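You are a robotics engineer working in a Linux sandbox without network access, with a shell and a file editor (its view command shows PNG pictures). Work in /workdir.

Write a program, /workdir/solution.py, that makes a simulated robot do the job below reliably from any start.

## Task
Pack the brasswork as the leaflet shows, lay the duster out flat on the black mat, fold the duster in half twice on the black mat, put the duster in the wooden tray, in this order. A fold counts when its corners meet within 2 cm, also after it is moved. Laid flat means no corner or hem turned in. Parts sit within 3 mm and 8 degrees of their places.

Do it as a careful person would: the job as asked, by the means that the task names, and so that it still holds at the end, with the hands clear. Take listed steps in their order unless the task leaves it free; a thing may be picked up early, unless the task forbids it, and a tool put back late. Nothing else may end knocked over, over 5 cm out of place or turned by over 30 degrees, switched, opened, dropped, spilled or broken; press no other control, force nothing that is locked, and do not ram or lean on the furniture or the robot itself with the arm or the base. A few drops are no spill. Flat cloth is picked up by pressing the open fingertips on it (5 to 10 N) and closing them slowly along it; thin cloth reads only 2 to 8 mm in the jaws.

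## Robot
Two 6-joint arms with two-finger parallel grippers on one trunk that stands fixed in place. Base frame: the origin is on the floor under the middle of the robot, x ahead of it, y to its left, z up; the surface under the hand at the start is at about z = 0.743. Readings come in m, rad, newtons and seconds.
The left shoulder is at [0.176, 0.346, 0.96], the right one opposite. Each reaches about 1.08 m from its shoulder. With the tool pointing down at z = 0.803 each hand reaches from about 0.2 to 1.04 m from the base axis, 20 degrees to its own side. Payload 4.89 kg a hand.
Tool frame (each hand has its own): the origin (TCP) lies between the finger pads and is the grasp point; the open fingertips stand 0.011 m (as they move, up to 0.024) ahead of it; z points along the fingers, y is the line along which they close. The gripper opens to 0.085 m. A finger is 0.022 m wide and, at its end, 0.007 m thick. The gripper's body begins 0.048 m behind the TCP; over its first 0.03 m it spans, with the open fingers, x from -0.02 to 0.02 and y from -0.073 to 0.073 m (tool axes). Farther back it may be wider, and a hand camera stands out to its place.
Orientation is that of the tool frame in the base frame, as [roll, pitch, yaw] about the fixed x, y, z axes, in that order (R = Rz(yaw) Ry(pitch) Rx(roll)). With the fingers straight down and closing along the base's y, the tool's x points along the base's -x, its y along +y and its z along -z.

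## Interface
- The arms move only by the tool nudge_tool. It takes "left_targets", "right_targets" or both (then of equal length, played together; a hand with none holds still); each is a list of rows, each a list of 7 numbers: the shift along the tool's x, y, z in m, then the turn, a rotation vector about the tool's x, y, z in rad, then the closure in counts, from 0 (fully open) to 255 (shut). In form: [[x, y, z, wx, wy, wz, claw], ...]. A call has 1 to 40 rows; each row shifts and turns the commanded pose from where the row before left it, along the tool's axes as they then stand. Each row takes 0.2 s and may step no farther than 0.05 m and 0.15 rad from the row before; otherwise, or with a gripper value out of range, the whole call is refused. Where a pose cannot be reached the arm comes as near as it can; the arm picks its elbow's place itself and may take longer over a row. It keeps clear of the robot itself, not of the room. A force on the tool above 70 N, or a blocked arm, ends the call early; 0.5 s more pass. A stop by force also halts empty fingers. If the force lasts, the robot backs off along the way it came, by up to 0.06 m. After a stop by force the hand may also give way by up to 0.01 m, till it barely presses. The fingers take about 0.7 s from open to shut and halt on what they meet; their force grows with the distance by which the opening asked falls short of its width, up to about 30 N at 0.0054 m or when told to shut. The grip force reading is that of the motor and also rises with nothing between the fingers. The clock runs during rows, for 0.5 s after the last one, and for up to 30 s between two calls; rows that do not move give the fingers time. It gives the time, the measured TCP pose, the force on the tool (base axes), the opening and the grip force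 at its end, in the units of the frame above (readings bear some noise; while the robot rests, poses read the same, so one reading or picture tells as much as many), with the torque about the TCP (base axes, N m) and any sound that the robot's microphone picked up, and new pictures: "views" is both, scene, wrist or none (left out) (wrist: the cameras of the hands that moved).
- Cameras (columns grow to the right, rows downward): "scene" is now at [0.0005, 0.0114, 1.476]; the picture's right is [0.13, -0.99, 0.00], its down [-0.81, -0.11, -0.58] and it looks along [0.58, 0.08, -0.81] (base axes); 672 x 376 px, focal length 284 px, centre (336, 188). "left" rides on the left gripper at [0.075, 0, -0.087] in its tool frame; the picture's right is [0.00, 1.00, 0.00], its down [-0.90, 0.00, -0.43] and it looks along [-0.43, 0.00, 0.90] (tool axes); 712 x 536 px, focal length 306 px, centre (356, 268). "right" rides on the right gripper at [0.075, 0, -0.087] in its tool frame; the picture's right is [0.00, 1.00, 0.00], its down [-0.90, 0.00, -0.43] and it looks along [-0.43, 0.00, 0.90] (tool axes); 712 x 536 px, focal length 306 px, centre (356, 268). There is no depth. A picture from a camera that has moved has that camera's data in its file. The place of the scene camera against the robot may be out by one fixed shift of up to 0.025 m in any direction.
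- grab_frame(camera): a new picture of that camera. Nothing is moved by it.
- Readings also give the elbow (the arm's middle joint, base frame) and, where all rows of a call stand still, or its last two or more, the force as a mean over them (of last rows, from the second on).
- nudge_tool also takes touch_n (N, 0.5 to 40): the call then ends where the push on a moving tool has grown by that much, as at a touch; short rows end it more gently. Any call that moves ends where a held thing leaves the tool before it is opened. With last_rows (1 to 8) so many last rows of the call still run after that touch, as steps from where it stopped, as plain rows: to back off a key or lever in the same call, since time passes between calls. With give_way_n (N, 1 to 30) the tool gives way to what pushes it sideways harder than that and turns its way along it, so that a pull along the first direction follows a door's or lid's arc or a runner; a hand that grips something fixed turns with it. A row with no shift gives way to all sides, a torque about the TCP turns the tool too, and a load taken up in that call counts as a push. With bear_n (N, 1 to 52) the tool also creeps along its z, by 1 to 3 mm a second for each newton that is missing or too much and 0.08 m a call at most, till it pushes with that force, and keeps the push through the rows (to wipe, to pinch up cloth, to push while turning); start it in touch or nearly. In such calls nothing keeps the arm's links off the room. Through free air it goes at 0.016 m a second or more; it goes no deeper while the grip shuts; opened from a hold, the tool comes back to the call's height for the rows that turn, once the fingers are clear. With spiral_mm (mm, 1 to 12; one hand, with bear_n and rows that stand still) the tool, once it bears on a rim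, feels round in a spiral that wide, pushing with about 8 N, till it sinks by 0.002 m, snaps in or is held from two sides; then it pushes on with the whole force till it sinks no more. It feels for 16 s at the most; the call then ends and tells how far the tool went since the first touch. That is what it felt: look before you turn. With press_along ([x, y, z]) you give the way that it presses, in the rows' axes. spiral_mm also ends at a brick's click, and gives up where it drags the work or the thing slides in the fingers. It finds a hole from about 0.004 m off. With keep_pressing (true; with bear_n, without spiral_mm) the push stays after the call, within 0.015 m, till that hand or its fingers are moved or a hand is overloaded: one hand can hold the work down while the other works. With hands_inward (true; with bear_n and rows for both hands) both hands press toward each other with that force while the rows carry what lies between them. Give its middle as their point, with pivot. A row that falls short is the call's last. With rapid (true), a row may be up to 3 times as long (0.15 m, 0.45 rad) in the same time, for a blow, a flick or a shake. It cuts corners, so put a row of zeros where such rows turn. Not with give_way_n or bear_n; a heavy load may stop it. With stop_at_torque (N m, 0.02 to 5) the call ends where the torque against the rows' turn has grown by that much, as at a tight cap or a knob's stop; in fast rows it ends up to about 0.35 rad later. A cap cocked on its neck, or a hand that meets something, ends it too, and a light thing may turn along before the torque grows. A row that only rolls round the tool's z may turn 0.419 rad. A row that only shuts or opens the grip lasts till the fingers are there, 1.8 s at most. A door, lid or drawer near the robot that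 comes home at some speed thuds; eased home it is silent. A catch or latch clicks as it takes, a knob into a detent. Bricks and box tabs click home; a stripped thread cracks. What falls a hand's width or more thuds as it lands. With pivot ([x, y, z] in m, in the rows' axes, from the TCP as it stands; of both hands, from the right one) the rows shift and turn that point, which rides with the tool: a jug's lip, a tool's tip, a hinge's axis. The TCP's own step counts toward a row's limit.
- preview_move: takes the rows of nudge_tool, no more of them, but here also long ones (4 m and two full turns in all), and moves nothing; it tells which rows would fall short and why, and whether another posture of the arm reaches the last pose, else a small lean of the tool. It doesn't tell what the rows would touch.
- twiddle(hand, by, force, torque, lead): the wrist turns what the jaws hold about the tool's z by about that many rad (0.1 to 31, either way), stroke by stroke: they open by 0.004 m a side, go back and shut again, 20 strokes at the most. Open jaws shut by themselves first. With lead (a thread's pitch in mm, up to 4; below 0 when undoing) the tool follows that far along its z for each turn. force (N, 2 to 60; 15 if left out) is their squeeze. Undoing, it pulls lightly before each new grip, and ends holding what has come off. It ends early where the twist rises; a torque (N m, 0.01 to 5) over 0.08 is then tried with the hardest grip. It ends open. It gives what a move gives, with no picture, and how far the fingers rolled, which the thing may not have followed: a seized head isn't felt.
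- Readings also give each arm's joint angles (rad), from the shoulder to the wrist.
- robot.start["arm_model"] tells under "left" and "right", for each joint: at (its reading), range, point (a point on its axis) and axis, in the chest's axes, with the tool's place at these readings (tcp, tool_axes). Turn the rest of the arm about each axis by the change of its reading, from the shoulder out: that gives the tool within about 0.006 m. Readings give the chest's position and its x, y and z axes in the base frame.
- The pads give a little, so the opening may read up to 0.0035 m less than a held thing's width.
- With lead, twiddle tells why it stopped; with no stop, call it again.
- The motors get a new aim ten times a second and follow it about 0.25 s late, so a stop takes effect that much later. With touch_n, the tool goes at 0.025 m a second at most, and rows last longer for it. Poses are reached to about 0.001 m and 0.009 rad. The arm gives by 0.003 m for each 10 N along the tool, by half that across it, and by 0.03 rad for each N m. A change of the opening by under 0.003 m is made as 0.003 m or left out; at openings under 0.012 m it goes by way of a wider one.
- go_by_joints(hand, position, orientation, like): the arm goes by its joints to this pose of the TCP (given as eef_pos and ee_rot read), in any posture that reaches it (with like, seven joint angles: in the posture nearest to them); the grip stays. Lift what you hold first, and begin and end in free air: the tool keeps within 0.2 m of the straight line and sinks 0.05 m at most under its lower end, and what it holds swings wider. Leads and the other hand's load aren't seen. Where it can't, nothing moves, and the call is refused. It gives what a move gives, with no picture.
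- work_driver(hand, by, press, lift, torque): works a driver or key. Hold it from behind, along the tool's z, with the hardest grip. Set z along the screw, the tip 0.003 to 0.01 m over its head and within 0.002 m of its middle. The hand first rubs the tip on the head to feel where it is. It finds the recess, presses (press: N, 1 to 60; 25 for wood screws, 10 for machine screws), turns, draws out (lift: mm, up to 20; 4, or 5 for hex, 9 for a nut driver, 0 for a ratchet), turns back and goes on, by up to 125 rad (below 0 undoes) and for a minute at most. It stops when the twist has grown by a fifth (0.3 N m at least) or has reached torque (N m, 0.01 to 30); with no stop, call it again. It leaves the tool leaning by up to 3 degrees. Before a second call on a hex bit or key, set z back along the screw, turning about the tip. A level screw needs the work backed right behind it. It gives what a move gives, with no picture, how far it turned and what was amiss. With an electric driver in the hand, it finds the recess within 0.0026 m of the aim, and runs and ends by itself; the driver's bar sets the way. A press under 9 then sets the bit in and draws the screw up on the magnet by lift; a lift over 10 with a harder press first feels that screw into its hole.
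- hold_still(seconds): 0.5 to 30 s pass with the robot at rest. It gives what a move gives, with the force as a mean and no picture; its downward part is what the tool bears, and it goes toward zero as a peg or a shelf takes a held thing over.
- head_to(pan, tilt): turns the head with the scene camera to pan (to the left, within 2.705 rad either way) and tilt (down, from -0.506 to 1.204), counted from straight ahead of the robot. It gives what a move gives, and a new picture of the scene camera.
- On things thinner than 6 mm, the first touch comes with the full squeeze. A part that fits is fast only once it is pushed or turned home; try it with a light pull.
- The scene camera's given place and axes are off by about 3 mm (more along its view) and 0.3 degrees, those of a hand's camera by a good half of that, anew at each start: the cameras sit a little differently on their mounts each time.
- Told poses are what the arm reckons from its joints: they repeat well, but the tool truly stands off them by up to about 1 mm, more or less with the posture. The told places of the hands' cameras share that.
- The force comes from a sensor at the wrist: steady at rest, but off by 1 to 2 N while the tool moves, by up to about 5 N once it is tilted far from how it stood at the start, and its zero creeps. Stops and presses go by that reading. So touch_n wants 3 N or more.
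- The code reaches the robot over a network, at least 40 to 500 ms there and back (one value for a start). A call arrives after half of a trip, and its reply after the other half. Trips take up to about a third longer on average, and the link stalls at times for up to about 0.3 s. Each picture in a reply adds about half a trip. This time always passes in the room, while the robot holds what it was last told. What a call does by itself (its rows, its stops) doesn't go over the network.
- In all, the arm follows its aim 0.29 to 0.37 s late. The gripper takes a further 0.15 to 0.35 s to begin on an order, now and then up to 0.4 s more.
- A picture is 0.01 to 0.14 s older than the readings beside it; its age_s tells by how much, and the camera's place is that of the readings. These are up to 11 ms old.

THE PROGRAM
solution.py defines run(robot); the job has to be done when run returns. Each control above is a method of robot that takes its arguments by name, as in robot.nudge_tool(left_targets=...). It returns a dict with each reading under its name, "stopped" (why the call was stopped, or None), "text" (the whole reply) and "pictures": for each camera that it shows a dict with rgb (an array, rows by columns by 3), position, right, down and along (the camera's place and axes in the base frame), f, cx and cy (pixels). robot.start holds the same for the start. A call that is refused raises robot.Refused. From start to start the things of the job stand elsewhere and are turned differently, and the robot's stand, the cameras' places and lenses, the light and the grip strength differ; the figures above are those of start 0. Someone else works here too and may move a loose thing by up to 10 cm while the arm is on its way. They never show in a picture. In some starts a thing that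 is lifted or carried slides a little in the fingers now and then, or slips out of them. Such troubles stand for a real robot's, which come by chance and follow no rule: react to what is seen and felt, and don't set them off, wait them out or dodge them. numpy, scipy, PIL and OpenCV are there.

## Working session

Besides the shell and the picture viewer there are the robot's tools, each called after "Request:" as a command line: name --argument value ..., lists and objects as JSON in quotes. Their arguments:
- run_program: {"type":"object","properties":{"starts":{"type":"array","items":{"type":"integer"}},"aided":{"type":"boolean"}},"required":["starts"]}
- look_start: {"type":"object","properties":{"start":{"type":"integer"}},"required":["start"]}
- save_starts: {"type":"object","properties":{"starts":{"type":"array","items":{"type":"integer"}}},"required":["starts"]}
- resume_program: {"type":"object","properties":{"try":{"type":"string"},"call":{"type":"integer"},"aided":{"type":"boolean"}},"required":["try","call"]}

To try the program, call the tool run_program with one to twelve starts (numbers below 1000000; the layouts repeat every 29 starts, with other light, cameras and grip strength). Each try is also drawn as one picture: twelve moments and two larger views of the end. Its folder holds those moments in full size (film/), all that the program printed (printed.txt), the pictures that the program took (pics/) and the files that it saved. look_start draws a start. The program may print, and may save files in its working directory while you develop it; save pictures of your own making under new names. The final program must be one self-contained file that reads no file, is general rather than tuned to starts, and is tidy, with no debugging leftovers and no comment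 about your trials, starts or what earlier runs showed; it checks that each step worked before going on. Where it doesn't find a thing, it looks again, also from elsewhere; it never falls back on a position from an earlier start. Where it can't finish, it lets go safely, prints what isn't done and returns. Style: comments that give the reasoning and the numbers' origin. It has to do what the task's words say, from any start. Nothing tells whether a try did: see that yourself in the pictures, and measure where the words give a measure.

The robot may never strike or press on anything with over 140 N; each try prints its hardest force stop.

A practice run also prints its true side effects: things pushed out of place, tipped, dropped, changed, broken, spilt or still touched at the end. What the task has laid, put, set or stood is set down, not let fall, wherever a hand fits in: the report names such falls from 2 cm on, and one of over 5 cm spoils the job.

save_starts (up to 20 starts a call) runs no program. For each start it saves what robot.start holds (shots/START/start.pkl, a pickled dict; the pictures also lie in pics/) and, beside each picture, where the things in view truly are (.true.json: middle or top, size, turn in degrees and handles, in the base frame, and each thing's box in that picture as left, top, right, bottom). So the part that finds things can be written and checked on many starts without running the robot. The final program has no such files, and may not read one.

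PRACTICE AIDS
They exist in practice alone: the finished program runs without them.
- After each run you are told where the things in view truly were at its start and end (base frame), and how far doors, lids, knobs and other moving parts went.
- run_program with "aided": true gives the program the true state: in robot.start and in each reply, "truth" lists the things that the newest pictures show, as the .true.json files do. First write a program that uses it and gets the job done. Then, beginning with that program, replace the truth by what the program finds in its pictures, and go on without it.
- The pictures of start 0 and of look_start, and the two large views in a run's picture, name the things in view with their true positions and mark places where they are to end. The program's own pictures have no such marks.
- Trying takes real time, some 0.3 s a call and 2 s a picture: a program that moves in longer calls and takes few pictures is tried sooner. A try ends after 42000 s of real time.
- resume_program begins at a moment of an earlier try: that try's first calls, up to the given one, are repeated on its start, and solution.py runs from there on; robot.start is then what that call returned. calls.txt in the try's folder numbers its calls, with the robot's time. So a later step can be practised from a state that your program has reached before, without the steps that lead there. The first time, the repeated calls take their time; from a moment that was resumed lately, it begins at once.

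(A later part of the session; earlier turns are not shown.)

View /workdir/dev/m.png

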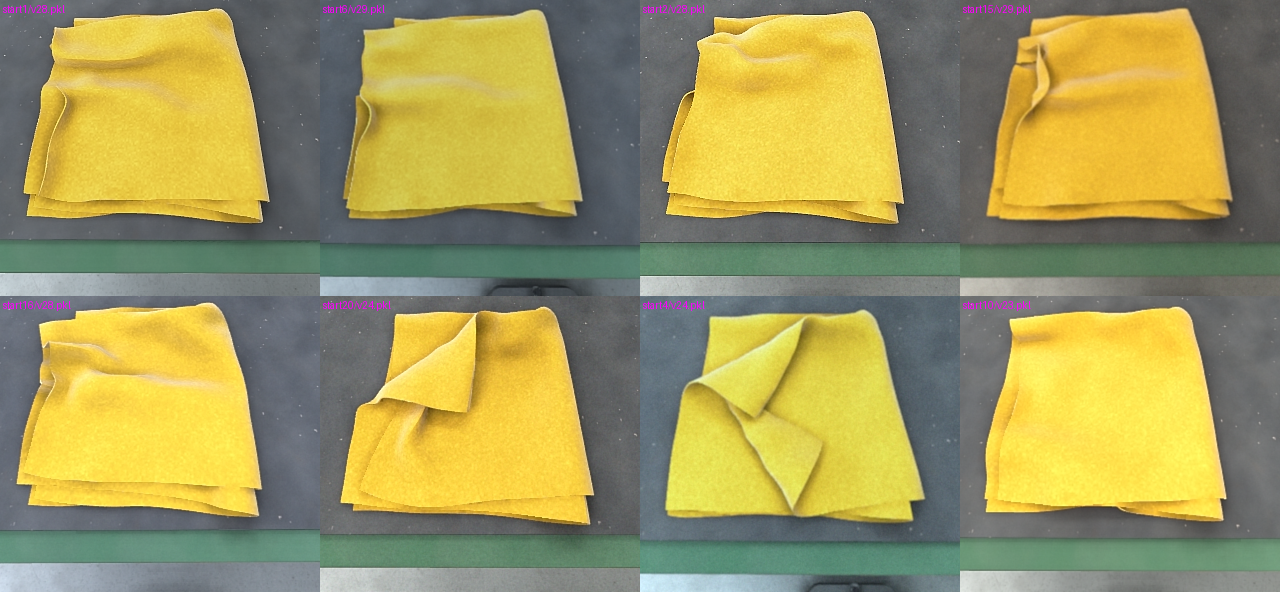

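```bash
cd /workdir; ls; wc -l src/*.py dev/*.py; cat src/a_core.py
```

```text
dev
pics
runs
shots
solution.py
src
start0
   220 src/a_core.py
    81 src/b_see.py
   255 src/c_shapes.py
   250 src/d_brass.py
    60 src/e_outline.py
   372 src/f_duster.py
   147 dev/base0.py
    42 dev/cl.py
    26 dev/e1.py
     4 dev/e2.py
    27 dev/e3.py
    17 dev/e4.py
    27 dev/e5.py
     8 dev/e6.py
    14 dev/geo.py
    64 dev/harness.py
    10 dev/lay.py
    17 dev/lib.py
     7 dev/logwrap.py
    49 dev/mock.py
    13 dev/mont.py
    65 dev/p1.py
    39 dev/p2.py
    12 dev/pk.py
    11 dev/pk2.py
    12 dev/rel.py
    20 dev/sheet.py
    21 dev/stat.py
    11 dev/stat2.py
     9 dev/stat3.py
    15 dev/t.py
    21 dev/t2.py
    10 dev/t3.py
    20 dev/t4.py
  1976 total
"""Packs the brasswork, lays the duster flat on the mat, folds it twice and puts it in the tray.

Lengths are in metres in the base frame, unless a table says millimetres. Where things stand is
found in the wrist cameras' pictures; only their shapes, colours and heights are built in.
"""
from dataclasses import dataclass
from itertools import product

import cv2
import numpy as np
from scipy.optimize import minimize
from scipy.spatial.transform import Rotation

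LEFT, RIGHT = "left", "right"
UP = np.array([0.0, 0.0, 1.0])
BENCH_Z = 0.740  # the bench's top
MAT_Z = 0.743    # the mat is 3 mm thick


class Trouble(Exception):
    """A step could not be done."""


def unit(vector):
    return np.asarray(vector, float) / max(np.linalg.norm(vector), 1e-12)


def at(xy, z):
    return np.array([xy[0], xy[1], z], float)


def bearing(vector):
    return float(np.arctan2(vector[1], vector[0]))


def toward(angle):
    return np.array([np.cos(angle), np.sin(angle)])


def wrap(angle, period=2 * np.pi):
    return (angle + period / 2) % period - period / 2


def ramp(value, low, high):
    return np.clip((value - low) / (high - low), 0, 1)


def spin(yaw):
    return Rotation.from_rotvec(UP * yaw)


# ------------------------------------------------------------------------------------ the arms

FINGERS_DOWN = Rotation.from_matrix(np.diag([-1.0, 1.0, -1.0]))
FULL_GAP = 0.085
# From robot.start["arm_model"]: each arm swings about an upright axis, the hand hangs 0.134 m
# inward of the arm's plane, and the last joint turns 3.05 rad either way (less a margin here).
ARM_AXIS = {LEFT: np.array([0.06, 0.42]), RIGHT: np.array([0.06, -0.42])}
HAND_OFFSET = {LEFT: 0.134, RIGHT: -0.134}
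SHOULDER_Z = 0.96
WRIST_RANGE = 3.0


def down(yaw=0.0, pitch=0.0):
    """Fingers down and closing along y, tipped forward by pitch, then turned by yaw."""
    return spin(yaw) * Rotation.from_euler("y", -pitch) * FINGERS_DOWN


def heading(hand, position):
    """The yaw at which the last joint is in the middle of its range."""
    reach = np.asarray(position)[:2] - ARM_AXIS[hand]
    return bearing(reach) + np.arcsin(HAND_OFFSET[hand] / max(np.linalg.norm(reach), 0.15))


def reachable_yaw(hand, position, yaw):
    middle = heading(hand, position)
    return middle + np.clip(wrap(yaw - middle), -WRIST_RANGE, WRIST_RANGE)


def spare_reach(hand, position, rotation):
    """How far the arm is from its limits. Upper arm and forearm are 0.816 m together; from their
    end a 0.1 m link leads to the tool's axis, 0.242 m behind the TCP. With that wrist nearer than
    0.285 m to the arm's axis, a low hand folds the arm against the robot's body."""
    pointing = rotation.apply(UP)
    wrist = position - 0.242 * pointing
    forward = at(toward(heading(hand, wrist)), 0)
    end = wrist - 0.1 * unit(np.cross(pointing, np.cross(UP, forward))) - at(ARM_AXIS[hand], SHOULDER_Z)
    return min(0.816 - np.hypot(end @ forward, end[2]), np.linalg.norm(wrist[:2] - ARM_AXIS[hand]) - 0.285)


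def tip_length(gap):
    """How far the fingertips stand ahead of the TCP: they swing on arcs, 11 mm open to 24 shut."""
    return float(np.interp(gap, [0.0, 0.03, 0.05, 0.07, FULL_GAP], [0.0245, 0.024, 0.022, 0.017, 0.011]))


def closure(gap):
    return float(np.clip(255 * (1 - gap / FULL_GAP), 0, 255))


def between(hand, start, end, step, turn_step):
    """Poses from start to end, one for each row, turning the way that the last joint allows."""
    yaws, leans = [], []
    for position, rotation in (start, end):
        turn = rotation * FINGERS_DOWN.inv()
        middle = heading(hand, position)
        yaws.append(middle + wrap(2 * np.arctan2(*turn.as_quat()[2:]) - middle))
        leans.append(spin(-yaws[-1]) * turn)
    tip = (leans[0].inv() * leans[1]).as_rotvec()
    angle = abs(yaws[1] - yaws[0]) + np.linalg.norm(tip)
    rows = max(np.linalg.norm(end[0] - start[0]) / step, angle / turn_step)

    def pose(share):
        return (start[0] + share * (end[0] - start[0]),
                spin(yaws[0] + share * (yaws[1] - yaws[0])) * leans[0]
                * Rotation.from_rotvec(share * tip) * FINGERS_DOWN)
    return pose, max(1, int(np.ceil(rows)))


class Arms:
    """Moves the hands to poses of the base frame and keeps the newest readings."""

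    def __init__(self, robot):
        self.robot = robot
        self.state = dict(robot.start)
        self.claw = {hand: closure(self.gap(hand)) for hand in (LEFT, RIGHT)}
        self.camera_error = {hand: np.zeros(3) for hand in (LEFT, RIGHT)}

    def position(self, hand):
        return np.array(self.state[hand + "_eef_pos"])

    def rotation(self, hand):
        return Rotation.from_euler("xyz", self.state[hand + "_ee_rot"])

    def gap(self, hand):
        return self.state[hand + "_finger_gap"]

    def send(self, rows, **options):
        """Plays {hand: rows}; returns why that was stopped, or None."""
        count = len(next(iter(rows.values())))
        for first in range(0, count, 40):
            targets = {hand + "_targets": [[float(v) for v in row] for row in own[first:first + 40]]
                       for hand, own in rows.items()}
            self.state.update(self.robot.nudge_tool(**targets, **options))
            if self.state["stopped"]:
                break
        return self.state["stopped"]

    def rows(self, routes, step, turn_step=0.14):
        """Rows for {hand: [(position, rotation or None), ...]}; the hands pass their poses together.
        A row may shift 0.05 m and turn 0.15 rad."""
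        last = {hand: (self.position(hand), self.rotation(hand)) for hand in routes}
        rows = {hand: [] for hand in routes}
        for poses in zip(*routes.values()):
            legs = {hand: between(hand, last[hand], (np.asarray(p, float), last[hand][1] if r is None else r),
                                  step, turn_step)
                    for hand, (p, r) in zip(routes, poses)}
            count = max(own for _, own in legs.values())
            for hand, (pose, _) in legs.items():
                for index in range(1, count + 1):
                    (p0, r0), last[hand] = last[hand], pose(index / count)
                    shift, turn = r0.inv().apply(last[hand][0] - p0), r0.inv() * last[hand][1]
                    rows[hand].append([*shift, *turn.as_rotvec(), self.claw[hand]])
        return rows

    def move(self, routes, step=0.045, rest=0, **options):
        """Follows the routes, then rests for so many rows; returns what went amiss, or None."""
        rows = self.rows(routes, step)
        for hand in rows:
            rows[hand] += [[0] * 6 + [self.claw[hand]]] * rest
        stopped = self.send(rows, **options)
        # A row out of reach ends the call without a stop; under bear_n the height is the robot's affair.
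        axes = 2 if "bear_n" in options else 3
        short = any(np.linalg.norm((self.position(hand) - route[-1][0])[:axes]) > 0.008
                    for hand, route in routes.items())
        return stopped or ("out of reach" if short else None)

    def can(self, routes):
        """Whether the arms could follow these routes to their ends."""
        targets = {hand + "_targets": [[float(v) for v in row] for row in own]
                   for hand, own in self.rows(routes, 0.2, 0.45).items()}
        return "fall short" not in self.robot.preview_move(**targets)["text"]

    def go(self, hand, position, rotation=None, **options):
        return self.move({hand: [(position, rotation)]}, **options)

    def shift(self, offsets, **options):
        return self.move({hand: [(self.position(hand) + offset, None)] for hand, offset in offsets.items()}, **options)

    def travel(self, hand, position, rotation, height, **options):
        """Up to the given height, across, and down to the pose."""
        here = self.position(hand)
        route = [(at(here, height), None)] if here[2] < height - 0.003 else []
        route.append((at(position, max(height, position[2])), rotation))
        if position[2] < height:
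            route.append((position, rotation))
        return self.move({hand: route}, **options)

    def withdraw(self, goals, height):
        """Up to the given height and on to {hand: pose}. Where a hand is hemmed in by the other arm
        or by the body, it first steps to its own side or forward."""
        for forward, aside in ((0, 0), (0, 0.05), (0.06, 0), (0.06, 0.1), (-0.05, 0.05)):
            routes = {}
            for hand, goal in goals.items():
                first = self.position(hand) + [forward, aside * np.sign(ARM_AXIS[hand][1]), 0.02 * bool(forward or aside)]
                routes[hand] = [(first, None), (at(first, max(first[2], height)), None), goal]
            if self.can(routes):
                return self.move(routes, rest=2)
        return "out of reach"

    def grip(self, hands, gap, rows=1, **options):
        """Sets the opening; over several rows it changes evenly."""
        plan = {hand: [[0] * 6 + [claw] for claw in np.linspace(self.claw[hand], closure(gap), rows + 1)[1:]]
                for hand in hands}
        self.claw.update({hand: closure(gap) for hand in hands})
        return self.send(plan, **options)

    def look(self, hand):
        picture = self.robot.grab_frame(camera=hand)["pictures"][hand]
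        return View(picture, self.rotation(hand).apply(self.camera_error[hand]))
```

```bash
cd /workdir; cat src/f_duster.py
```

```text
# ----------------------------------------------------------------------- handling the duster

PRESS_N = 7        # within the 5 to 10 N at which the fingertips hold cloth
OVER_Z = 0.84      # with the TCP this high the fingertips pass over the tray and a rumpled duster
LAYER = 0.0017     # what a layer of cloth measures under a fingertip
STILL = [0] * 6
INNER, OUTER = 1, -1
P = dict(lean=0.0, release=0.035, arc=0.085, short=0.003, carry=0.085, high=0.006, tab=(0.035, 0.043, 0.055), force=12, iron=7, aside=0.0, slidegap=0.012, along=(0.06, 0.06))


def fingertip(rotation, gap, side):
    """From the TCP to the lowest corner of one pad's end; side is -1 or 1 along the tool's y."""
    low = np.clip(-rotation.apply([1, 0, 0])[2] / 0.1, -1, 1)
    return rotation.apply([0.011 * low, side * gap / 2, tip_length(gap)])


@dataclass
class Hold:
    """A hand's hold on an edge: one finger pins the cloth, and the other sweeps the edge up to it."""
    hand: str
    pin: np.ndarray     # where the inner finger stands
    inward: np.ndarray  # from the edge into the cloth
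    pitch: float        # keeps two hands' wrists apart

    def pose(self, tip, gap, lean, finger=INNER):
        """The tool's pose with this finger's tip at tip and the wrist leaning inward by lean."""
        middle = heading(self.hand, self.pin)
        yaw = middle + wrap(bearing(self.inward) + np.pi / 2 - middle, np.pi)
        rotation = Rotation.from_rotvec(np.cross(UP, at(self.inward, 0)) * lean) * down(yaw, self.pitch)
        side = finger * np.sign(rotation.apply([0, 1, 0])[:2] @ self.inward)
        return tip - fingertip(rotation, gap, side), rotation


class Duster:
    """Both hands lay the duster on the mat and fold it; the right one takes it to the tray."""

    def __init__(self, arms):
        self.arms = arms
        self.mat = None
        self.tray = None

    # Looking

    def parked(self, hand):
        side = 0.40 if hand == LEFT else -0.44
        return at([max(self.mat.foot[0] - 0.05, 0.5), self.mat.foot[1] + side], 1.0), down()

    def look_at(self, hand, xy, half):
        """A picture that takes in half on either side of xy along x, with the other hand out of the way."""
        arms = self.arms
        # Tipped forward by 0.15 rad, the camera sees from 7 degrees behind to 42 ahead of straight down.
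        rotation = down(0, 0.15)
        position = at(xy, CLOTH_Z) + half * np.array([-0.78, 0, 2.0]) - rotation.apply([0.075, 0, -0.087])
        while spare_reach(hand, position, rotation) < 0.015:
            position[1] += 0.01 * np.sign(ARM_AXIS[hand][1] - position[1])
            position[0] -= 0.003
        goals = {own: (position, rotation) if own == hand else self.parked(own)
                 for own in ((LEFT, RIGHT) if self.mat else (hand,))}
        arms.claw[hand] = 0
        arms.withdraw(goals, CLEAR_Z)
        return arms.look(hand)

    def locate(self, hand, kind, half, places):
        """Finds the mat or the tray from one of these places, and measures it from where all of it shows."""
        yaws = np.radians(np.arange(-40, 41, 5))
        for xy in places:
            for _ in range(2):
                view = self.look_at(hand, xy, half[0] + 0.04)
                thing = find_flat(view, kind, yaws)
                if thing is None:
                    break
                if thing.match > 0.6 and view.shows(thing.foot + thing.rotation.apply(np.c_[SQUARE * (half + 0.01), np.zeros(4)])):
                    return thing
                xy = thing.foot
        raise Trouble(f"the {kind.name} is not to be seen")

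    def see(self, xy, half):
        """The duster's whole outline, looked for round xy first."""
        places = [self.mat.foot[:2] + offset for offset in ([0, 0], [0.2, -0.4], [0, -0.4], [0.2, 0])]
        for _ in range(7):
            hand = LEFT if xy[1] > self.mat.foot[1] - 0.12 else RIGHT
            outline = Outline(self.look_at(hand, xy, half))
            found = outline.area > 0.1 * SIDE ** 2
            if found and outline.whole:
                return outline
            if not found and not places:
                break
            xy, half = outline.centre if found else places.pop(0), min(half + 0.04, 0.28)
        raise Trouble("the duster is not to be seen")

    # Sliding it with shut fingertips

    def has_room(self, hand, position, rotation):
        """In reach, and with the gripper's knuckles clear of the leaflet behind the mat's left part."""
        knuckles = position - 0.08 * rotation.apply(UP) - self.mat.foot
        return spare_reach(hand, position, rotation) > 0.012 and (knuckles[0] < 0.19 or knuckles[1] < 0.035)

    def leanings(self, tracks, z):
        """Ways to hold shut fingers along {hand: points}, the best first: (tilt, {hand: poses}).
        Upright or leading fingertips chatter, so the wrist leans ahead as far as the reach allows."""
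        ways = []
        for tilt in (0.45, 0.6, 0.3):
            choices = []
            for hand, track in tracks.items():
                choices.append([])
                for yaw in heading(hand, track[0]) + np.linspace(-2.5, 2.5, 13):
                    rotation = down(yaw, tilt)
                    poses = [(at(xy, z) - fingertip(rotation, 0.0, 0), rotation) for xy in track]
                    if all(self.has_room(hand, *pose) for pose in poses):
                        wrists = np.array([position - 0.242 * rotation.apply(UP) for position, _ in poses])
                        leading = max(toward(yaw) @ unit(track[-1] - track[0]), -0.6)
                        choices[-1].append((leading + 0.1 * abs(yaw - heading(hand, track[0])), wrists, poses))
            for own in product(*choices):
                apart = np.linalg.norm(own[0][1] - own[-1][1], axis=1).min() if len(own) > 1 else 1.0
                cost = sum(choice[0] for choice in own) + 2 * abs(tilt - 0.48) + 20 * max(0.27 - apart, 0)
                ways.append((cost, tilt, {hand: choice[2] for hand, choice in zip(tracks, own)}))
        return [way[1:] for way in sorted(ways, key=lambda way: way[0])]

    def slide(self, tracks, layers=1, force=PRESS_N, step=0.02):
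        """Presses each hand's fingertips on the cloth and draws them along {hand: points}.
        Returns False if the arms can't get there."""
        arms = self.arms
        aside = {hand: self.parked(hand) for hand in (LEFT, RIGHT) if hand not in tracks}
        if aside:
            arms.withdraw(aside, CLEAR_Z)
        for tilt, poses in self.leanings(tracks, MAT_Z + layers * LAYER)[:24:3]:
            over = {hand: [(at(own[0][0], OVER_Z), own[0][1]), (own[0][0] + 0.008 * UP, None)] for hand, own in poses.items()}
            if arms.can({hand: over[hand] + own + [(at(own[-1][0], OVER_Z), None)] for hand, own in poses.items()}):
                break
        else:
            return False
        arms.claw.update({hand: closure(P['slidegap']) for hand in tracks})
        # The last millimetres slowly: the arm's mass makes a hard knock of a quick touch.
        if not arms.move(over) and not arms.move({hand: own[:1] for hand, own in poses.items()}, step=0.002):
            bear = dict(bear_n=force, press_along=[float(v) for v in down(0, tilt).inv().apply(-UP)])
            arms.send({hand: [STILL + [arms.claw[hand]]] * 3 for hand in tracks}, **bear)
            arms.move({hand: [(at(position, arms.position(hand)[2]), None) for position, _ in own[1:]]
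                       for hand, own in poses.items()}, step=step, **bear)
        arms.move({hand: [(at(arms.position(hand), OVER_Z), None)] for hand in tracks})
        return True

    def next_leg(self, outline, goal):
        """Where the duster goes next, and its leading corners (for the left hand and for the right).
        Cloth slides off the tray's rim but crumples against it. So it goes straight to the left
        till it is past the tray, then forward between the tray and the leaflet."""
        tray_back, tray_side = self.tray.foot[:2] + turned(SQUARE * TRAY_HALF, self.tray.yaw).max(0)
        lane = max(tray_side + 0.005 + SIDE / 2, self.mat.foot[1] - 0.11)
        edges = [[NEAR_LEFT, FAR_LEFT], [NEAR_LEFT, NEAR_RIGHT], [FAR_LEFT, FAR_RIGHT], [NEAR_RIGHT, FAR_RIGHT]]
        if outline.corners[NEAR_RIGHT, 1] < tray_side - 0.015:
            near = outline.corners[edges[1], 0]
            return np.array([np.clip(tray_back + 0.03, near.mean(), near.max()) + SIDE / 2, lane]), edges[0]
        if outline.centre[0] > goal[0] + 0.05:
            return np.array([goal[0], max(lane, min(outline.centre[1], goal[1]))]), edges[1]
        return goal, max(edges, key=lambda edge: DIAGONALS[edge].sum(0) @ (goal - outline.centre))

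    def tow(self, outline, goal, edge):
        """Draws the duster toward goal by this edge, for as far as the fingers can go at once.
        Returns where its middle should then be."""
        shares = np.linspace(0, 1, 41)
        length = np.linalg.norm(goal - outline.centre) + abs(outline.yaw) * SIDE / 2

        def way(point):  # it is turned square over the first two thirds of the way
            offset = np.exp(-1j * outline.yaw * np.minimum(1.5 * shares, 1)) * complex(*(point - outline.centre))
            return outline.centre + np.outer(shares, goal - outline.centre) + np.c_[offset.real, offset.imag]

        def free(hand, track):
            # A pressing finger jams against the mat's 3 mm edge, so one that starts beside it stays there.
            beside = beyond(self.mat, MAT_HALF, track)
            return (((beside[0] < -0.008) | (beside > 0.02)) & (beyond(self.tray, TRAY_HALF, track) > 0.03)
                    & (np.linalg.norm(track - ARM_AXIS[hand], axis=1) < 1.02))
        start, end = outline.corners[edge]
        outward = unit(start + end - 2 * outline.centre)
        spots = [(along, abs(inset - 0.025), outline.edge(start + along / SIDE * (end - start), outward) - inset * outward)
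                 for along, inset in product(np.arange(0.025, SIDE - 0.02, 0.015), (0.014, 0.028))]
        choices = {LEFT: [], RIGHT: []}
        for (along, cost, spot), hand in product(spots, choices):
            share = shares[max(np.argmin(np.r_[free(hand, way(spot)), False]) - 1, 0)]
            # A leading corner that overhangs its finger by much catches on the mat and rolls under.
            if share * length > min(0.06, 0.7 * length) and (hand == RIGHT or along < 0.06):
                choices[hand].append((share, along, cost, way(spot)))
        # Two fingers near the corners keep the edge taut. One alone serves for a short way only.
        plans = [(min(left[0], right[0]), {LEFT: left, RIGHT: right}, left[1] + SIDE - right[1] + left[2] + right[2])
                 for left, right in product(*choices.values()) if right[1] - left[1] > 0.11]
        plans += [(min(left[0], 0.09 / length), {LEFT: left}, left[1] + left[2]) for left in choices[LEFT]]
        plans.sort(key=lambda plan: 1.2 * plan[2] - plan[0] * (length + 0.1))
        for count in (2, 1):
            for share, hands, _ in [plan for plan in plans if len(plan[1]) == count][:41:8]:
                stops = np.linspace(0, 40 * share, 4).round().astype(int)
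                if self.slide({hand: own[3][stops] for hand, own in hands.items()}):
                    return way(outline.centre)[stops[-1]]
        # No finger gets at the first corner. Drawn along its other diagonal, the duster lets it trail
        # out; drawn from nearer the edge's middle, it also turns toward square.
        shift = (0.07 + max(beyond(self.mat, MAT_HALF, start), 0) / 2) * unit(end - outline.centre)
        wanted = SIDE * np.clip(0.8 - outline.yaw, 0.5, 0.8)
        for _, _, spot in sorted(spots[1::2], key=lambda spot: abs(spot[0] - wanted)):
            track = spot + np.outer(shares, shift)
            if free(RIGHT, track).all() and self.slide({RIGHT: track[::20]}):
                return outline.centre + shift
        raise Trouble("the duster lies where the hands can't draw it")

    @staticmethod
    def short_corner(outline):
        """The corner that is out of square with the other three, and the way to its proper place."""
        corners, ideal = outline.corners, DIAGONALS * SIDE / 2
        places = []
        for k in range(4):
            rest = np.arange(4) != k
            a, b = ideal[rest] - ideal[rest].mean(0), corners[rest] - corners[rest].mean(0)
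            angle = np.arctan2((a[:, 0] * b[:, 1] - a[:, 1] * b[:, 0]).sum(), (a * b).sum())
            place = corners[rest].mean(0) + turned(ideal[k] - ideal[rest].mean(0), angle)
            places.append((np.linalg.norm(turned(a, angle) - b), k, place - corners[k]))
        return min(places, key=lambda place: place[0])[1:]

    @staticmethod
    def flat(outline):
        """A hem or corner turned in, or a pleat, shortens a side and takes from the area."""
        sides = np.linalg.norm(outline.corners - np.roll(outline.corners, 1, 0), axis=1)
        return sides.min() > SIDE - 0.014 and outline.area > 0.965 * SIDE ** 2

    def lay_flat(self, xy):
        # To the right of the mat's middle, the duster and the hands keep away from the leaflet.
        goal = self.mat.foot[:2] + [-0.006, -0.04]
        repairs = 0
        for _ in range(12):
            outline = self.see(xy, 0.25)
            xy = outline.centre
            if beyond(self.mat, MAT_HALF, outline.points).max() > 0.003 or abs(goal - xy)[1] > 0.03:
                xy = self.tow(outline, *self.next_leg(outline, goal))
            elif self.flat(outline):
                return outline
            else:
                index, missing = self.short_corner(outline)
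                start = outline.corners[index] - 0.025 * unit(outline.corners[index] - xy)
                self.slide({LEFT if index in (NEAR_LEFT, FAR_LEFT) else RIGHT: [start, start + missing * (-1.5 if repairs == 1 else 1)]}, step=0.01)
                repairs += 1
        raise Trouble("the duster would not lie flat on the mat")

    # Taking it by an edge

    def load_share(self, hold):
        """Where the hand bears on the cloth: -1 on its outer finger alone, 1 on its inner one."""
        force, torque = (np.array(self.arms.state[hold.hand + name]) for name in ("_contact_force", "_wrist_torque"))
        inward, gap = at(hold.inward, 0), self.arms.gap(hold.hand)
        return -(torque @ np.cross(UP, inward) + tip_length(gap) * force @ inward) / max(force[2], 3) / (gap / 2 + 0.003)

    def take(self, hold, layers, tab):
        """Gathers the edge into the jaws; returns whether they have cloth."""
        arms, hand = self.arms, hold.hand
        # The outer finger starts beyond the cloth, but on the mat: it would jam against the mat's edge.
        span = tab + np.clip(-beyond(self.mat, MAT_HALF, hold.pin - tab * hold.inward) - 0.004, 0.003, 0.009)

        def pose(gap, drop):  # the outer finger stands lower by the cloth's thickness, to catch every layer
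            return hold.pose(at(hold.pin, MAT_Z + drop), gap, -min(drop / (gap + 0.007), 0.25))

        def bear(gaps, drop):
            steps = [(arms.position(hand), arms.rotation(hand))] + [pose(gap, drop) for gap in gaps]
            rows = [[*r0.inv().apply((p1 - p0) * [1, 1, 0]), *(r0.inv() * r1).as_rotvec().clip(-0.08, 0.08), closure(gap)]
                    for (p0, r0), (p1, r1), gap in zip(steps, steps[1:], gaps)]
            arms.send({hand: rows}, bear_n=P['force'])
        drop = layers * LAYER
        position, rotation = pose(span, drop)
        arms.claw[hand] = closure(span)
        if arms.move({hand: [(at(position, OVER_Z), rotation), (position + 0.02 * UP, None), (position + 0.002 * UP, None)]}):
            return False
        bear([span] * 7, drop)
        for change in (0.001, 0.001, 0.0007, 0.0005):
            share = self.load_share(hold)
            print('    share', share, drop)
            if abs(share) < 0.4:
                break
            drop += change * np.sign(share)
            bear([span] * 3, drop)
        # In two calls: the tips swing forward as they shut, and the push is set anew with each call.
        for gaps in np.split(np.linspace(span, 0.013, 11)[1:], 2):
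            bear(gaps, drop)
        # The push is eased for the last stretch, where the pads would otherwise jam the cloth on the mat.
        arms.claw[hand] = closure(0.013)
        arms.shift({hand: 0.0002 * P['force'] * UP})
        arms.grip([hand], 0.0, rows=3)
        return self.holding([hold])

    def holding(self, holds):
        return all(self.arms.gap(hold.hand) > 0.0008 for hold in holds)

    def let_go(self, holds):
        hands = [hold.hand for hold in holds]
        self.arms.grip(hands, 0.035, rows=2)
        self.arms.move({hand: [(at(self.arms.position(hand), OVER_Z), None)] for hand in hands}, step=0.03)

    def release(self, holds, tips, lean, tab, level, sideways):
        """Opens away from the outer finger, which then unrolls the gathered edge and presses it flat."""
        arms = self.arms
        gap = P['release']
        arms.claw.update({hold.hand: closure(gap) for hold in holds})
        arms.move({hold.hand: [hold.pose(tip + max(gap * np.sin(lean), 0) * UP, gap, lean, OUTER)] for hold, tip in zip(holds, tips)}, step=0.006, rest=2)
        self.peek(holds, 'open')
        arms.move({hold.hand: [hold.pose(at(tip, level + 0.003), gap, -0.1, OUTER),
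                               hold.pose(at(tip[:2] + (tab + 0.002) * hold.inward + P['aside'] * side, level + 0.003), gap, -0.1, OUTER)]
                   for hold, tip, side in zip(holds, tips, sideways)}, step=0.008)
        if P['iron']:
            arms.send({hold.hand: [STILL + [closure(gap)]] * 7 for hold in holds}, bear_n=P['iron'])
        self.peek(holds, 'pressed')
        arms.shift({hold.hand: 0.06 * UP for hold in holds}, step=0.03)

    def peek(self, holds, tag):
        pass

    def fold(self, outline, pairs, layers):
        """Carries two corners over to two others: {hand: (from, to)}."""
        arms = self.arms
        holds, ends, sideways = [], [], []
        tab = P['tab'][layers - 1]
        (a, a2), (b, b2) = (outline.corners[list(pair)] for pair in pairs.values())
        inward = unit(a2 + b2 - a - b)
        close = np.linalg.norm(a - b) < 0.3
        for hand, corner, other, target, other_target in zip(pairs, (a, b), (b, a), (a2, b2), (b2, a2)):
            along = P['along'][layers - 1] if corner[0] < other[0] or not close else 0.025
            pin = outline.edge(corner + along * unit(other - corner), -inward) + tab * inward
            holds.append(Hold(hand, pin, inward, 0.0))
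            ends.append(target + along * unit(other_target - target) - inward * ((pin - corner) @ inward + P['short']))
            sideways.append(unit(target - other_target))
        if close and P['along'][1] > 0.07:
            holds, ends, close = holds[:1], ends[:1], False
            arms.withdraw({LEFT: self.parked(LEFT)}, CLEAR_Z)
        for hold in holds:
            if not self.take(hold, layers, tab):
                self.let_go(holds)
                return False
            if close and hold is holds[0]:
                hold.pitch = 0.45 + 3 * (P['along'][1] - 0.028)
                arms.move({hold.hand: [hold.pose(at(hold.pin, MAT_Z + 0.012), 0.0, -0.25)]}, step=0.01)
        self.peek(holds, 'taken')
        level = MAT_Z + 0.004 * layers
        low = level + P['high']
        if close:
            holds[0].pitch, holds[1].pitch = 0.28 + 2 * (P['along'][1] - 0.028), -0.22 - 2 * (P['along'][1] - 0.028)

        def route(hold, end):
            return [hold.pose(at(hold.pin + share * (end - hold.pin), MAT_Z + share * (low - MAT_Z) + 0.005 * (share < 1) + P['arc'] * np.sin(np.pi * share)), 0.0,
                              -0.25 + share * (P['lean'] + 0.25)) for share in np.linspace(0, 1, 9)[1:]]
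        routes = {hold.hand: route(hold, end) for hold, end in zip(holds, ends)}
        arms.move({hand: own[:2] for hand, own in routes.items()}, step=0.018)
        self.peek(holds, 'lifted')
        arms.move({hand: own[2:] for hand, own in routes.items()}, step=0.018)
        held = self.holding(holds)
        self.peek(holds, 'carried')
        self.release(holds, [at(end, low) for end in ends], P['lean'], tab, level, sideways)
        return held

    def stow(self, outline):
        """Draws the folded duster by its thick edge over the rim and lays it in the middle of the tray."""
        arms = self.arms
        tab = P['tab'][2]
        middle = outline.corners[[NEAR_RIGHT, FAR_RIGHT]].mean(0)
        inward = unit(outline.centre - middle)
        hold = Hold(RIGHT, outline.edge(middle, -inward) + tab * inward, inward, 0.0)
        arms.withdraw({LEFT: self.parked(LEFT)}, CLEAR_Z)
        if not self.take(hold, 4, tab):
            self.let_go([hold])
            return False
        back = toward(np.pi / 2 + wrap(self.tray.yaw, np.pi / 2))
        end = self.tray.foot[:2] - back * (SIDE / 4 - tab)
        there = Hold(RIGHT, end, back, 0.0)
        height = P['carry']
        tip = at(end, CLOTH_Z + 0.015)
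        arms.move({RIGHT: [hold.pose(at(hold.pin - height * inward, CLOTH_Z + height), 0.0, -0.3),
                           there.pose(at(end + height * back, CLOTH_Z + height), 0.0, -0.1), there.pose(tip, 0.0, 0.0)]}, step=0.018)
        held = self.holding([hold])
        self.let_go([there])
        return held
```

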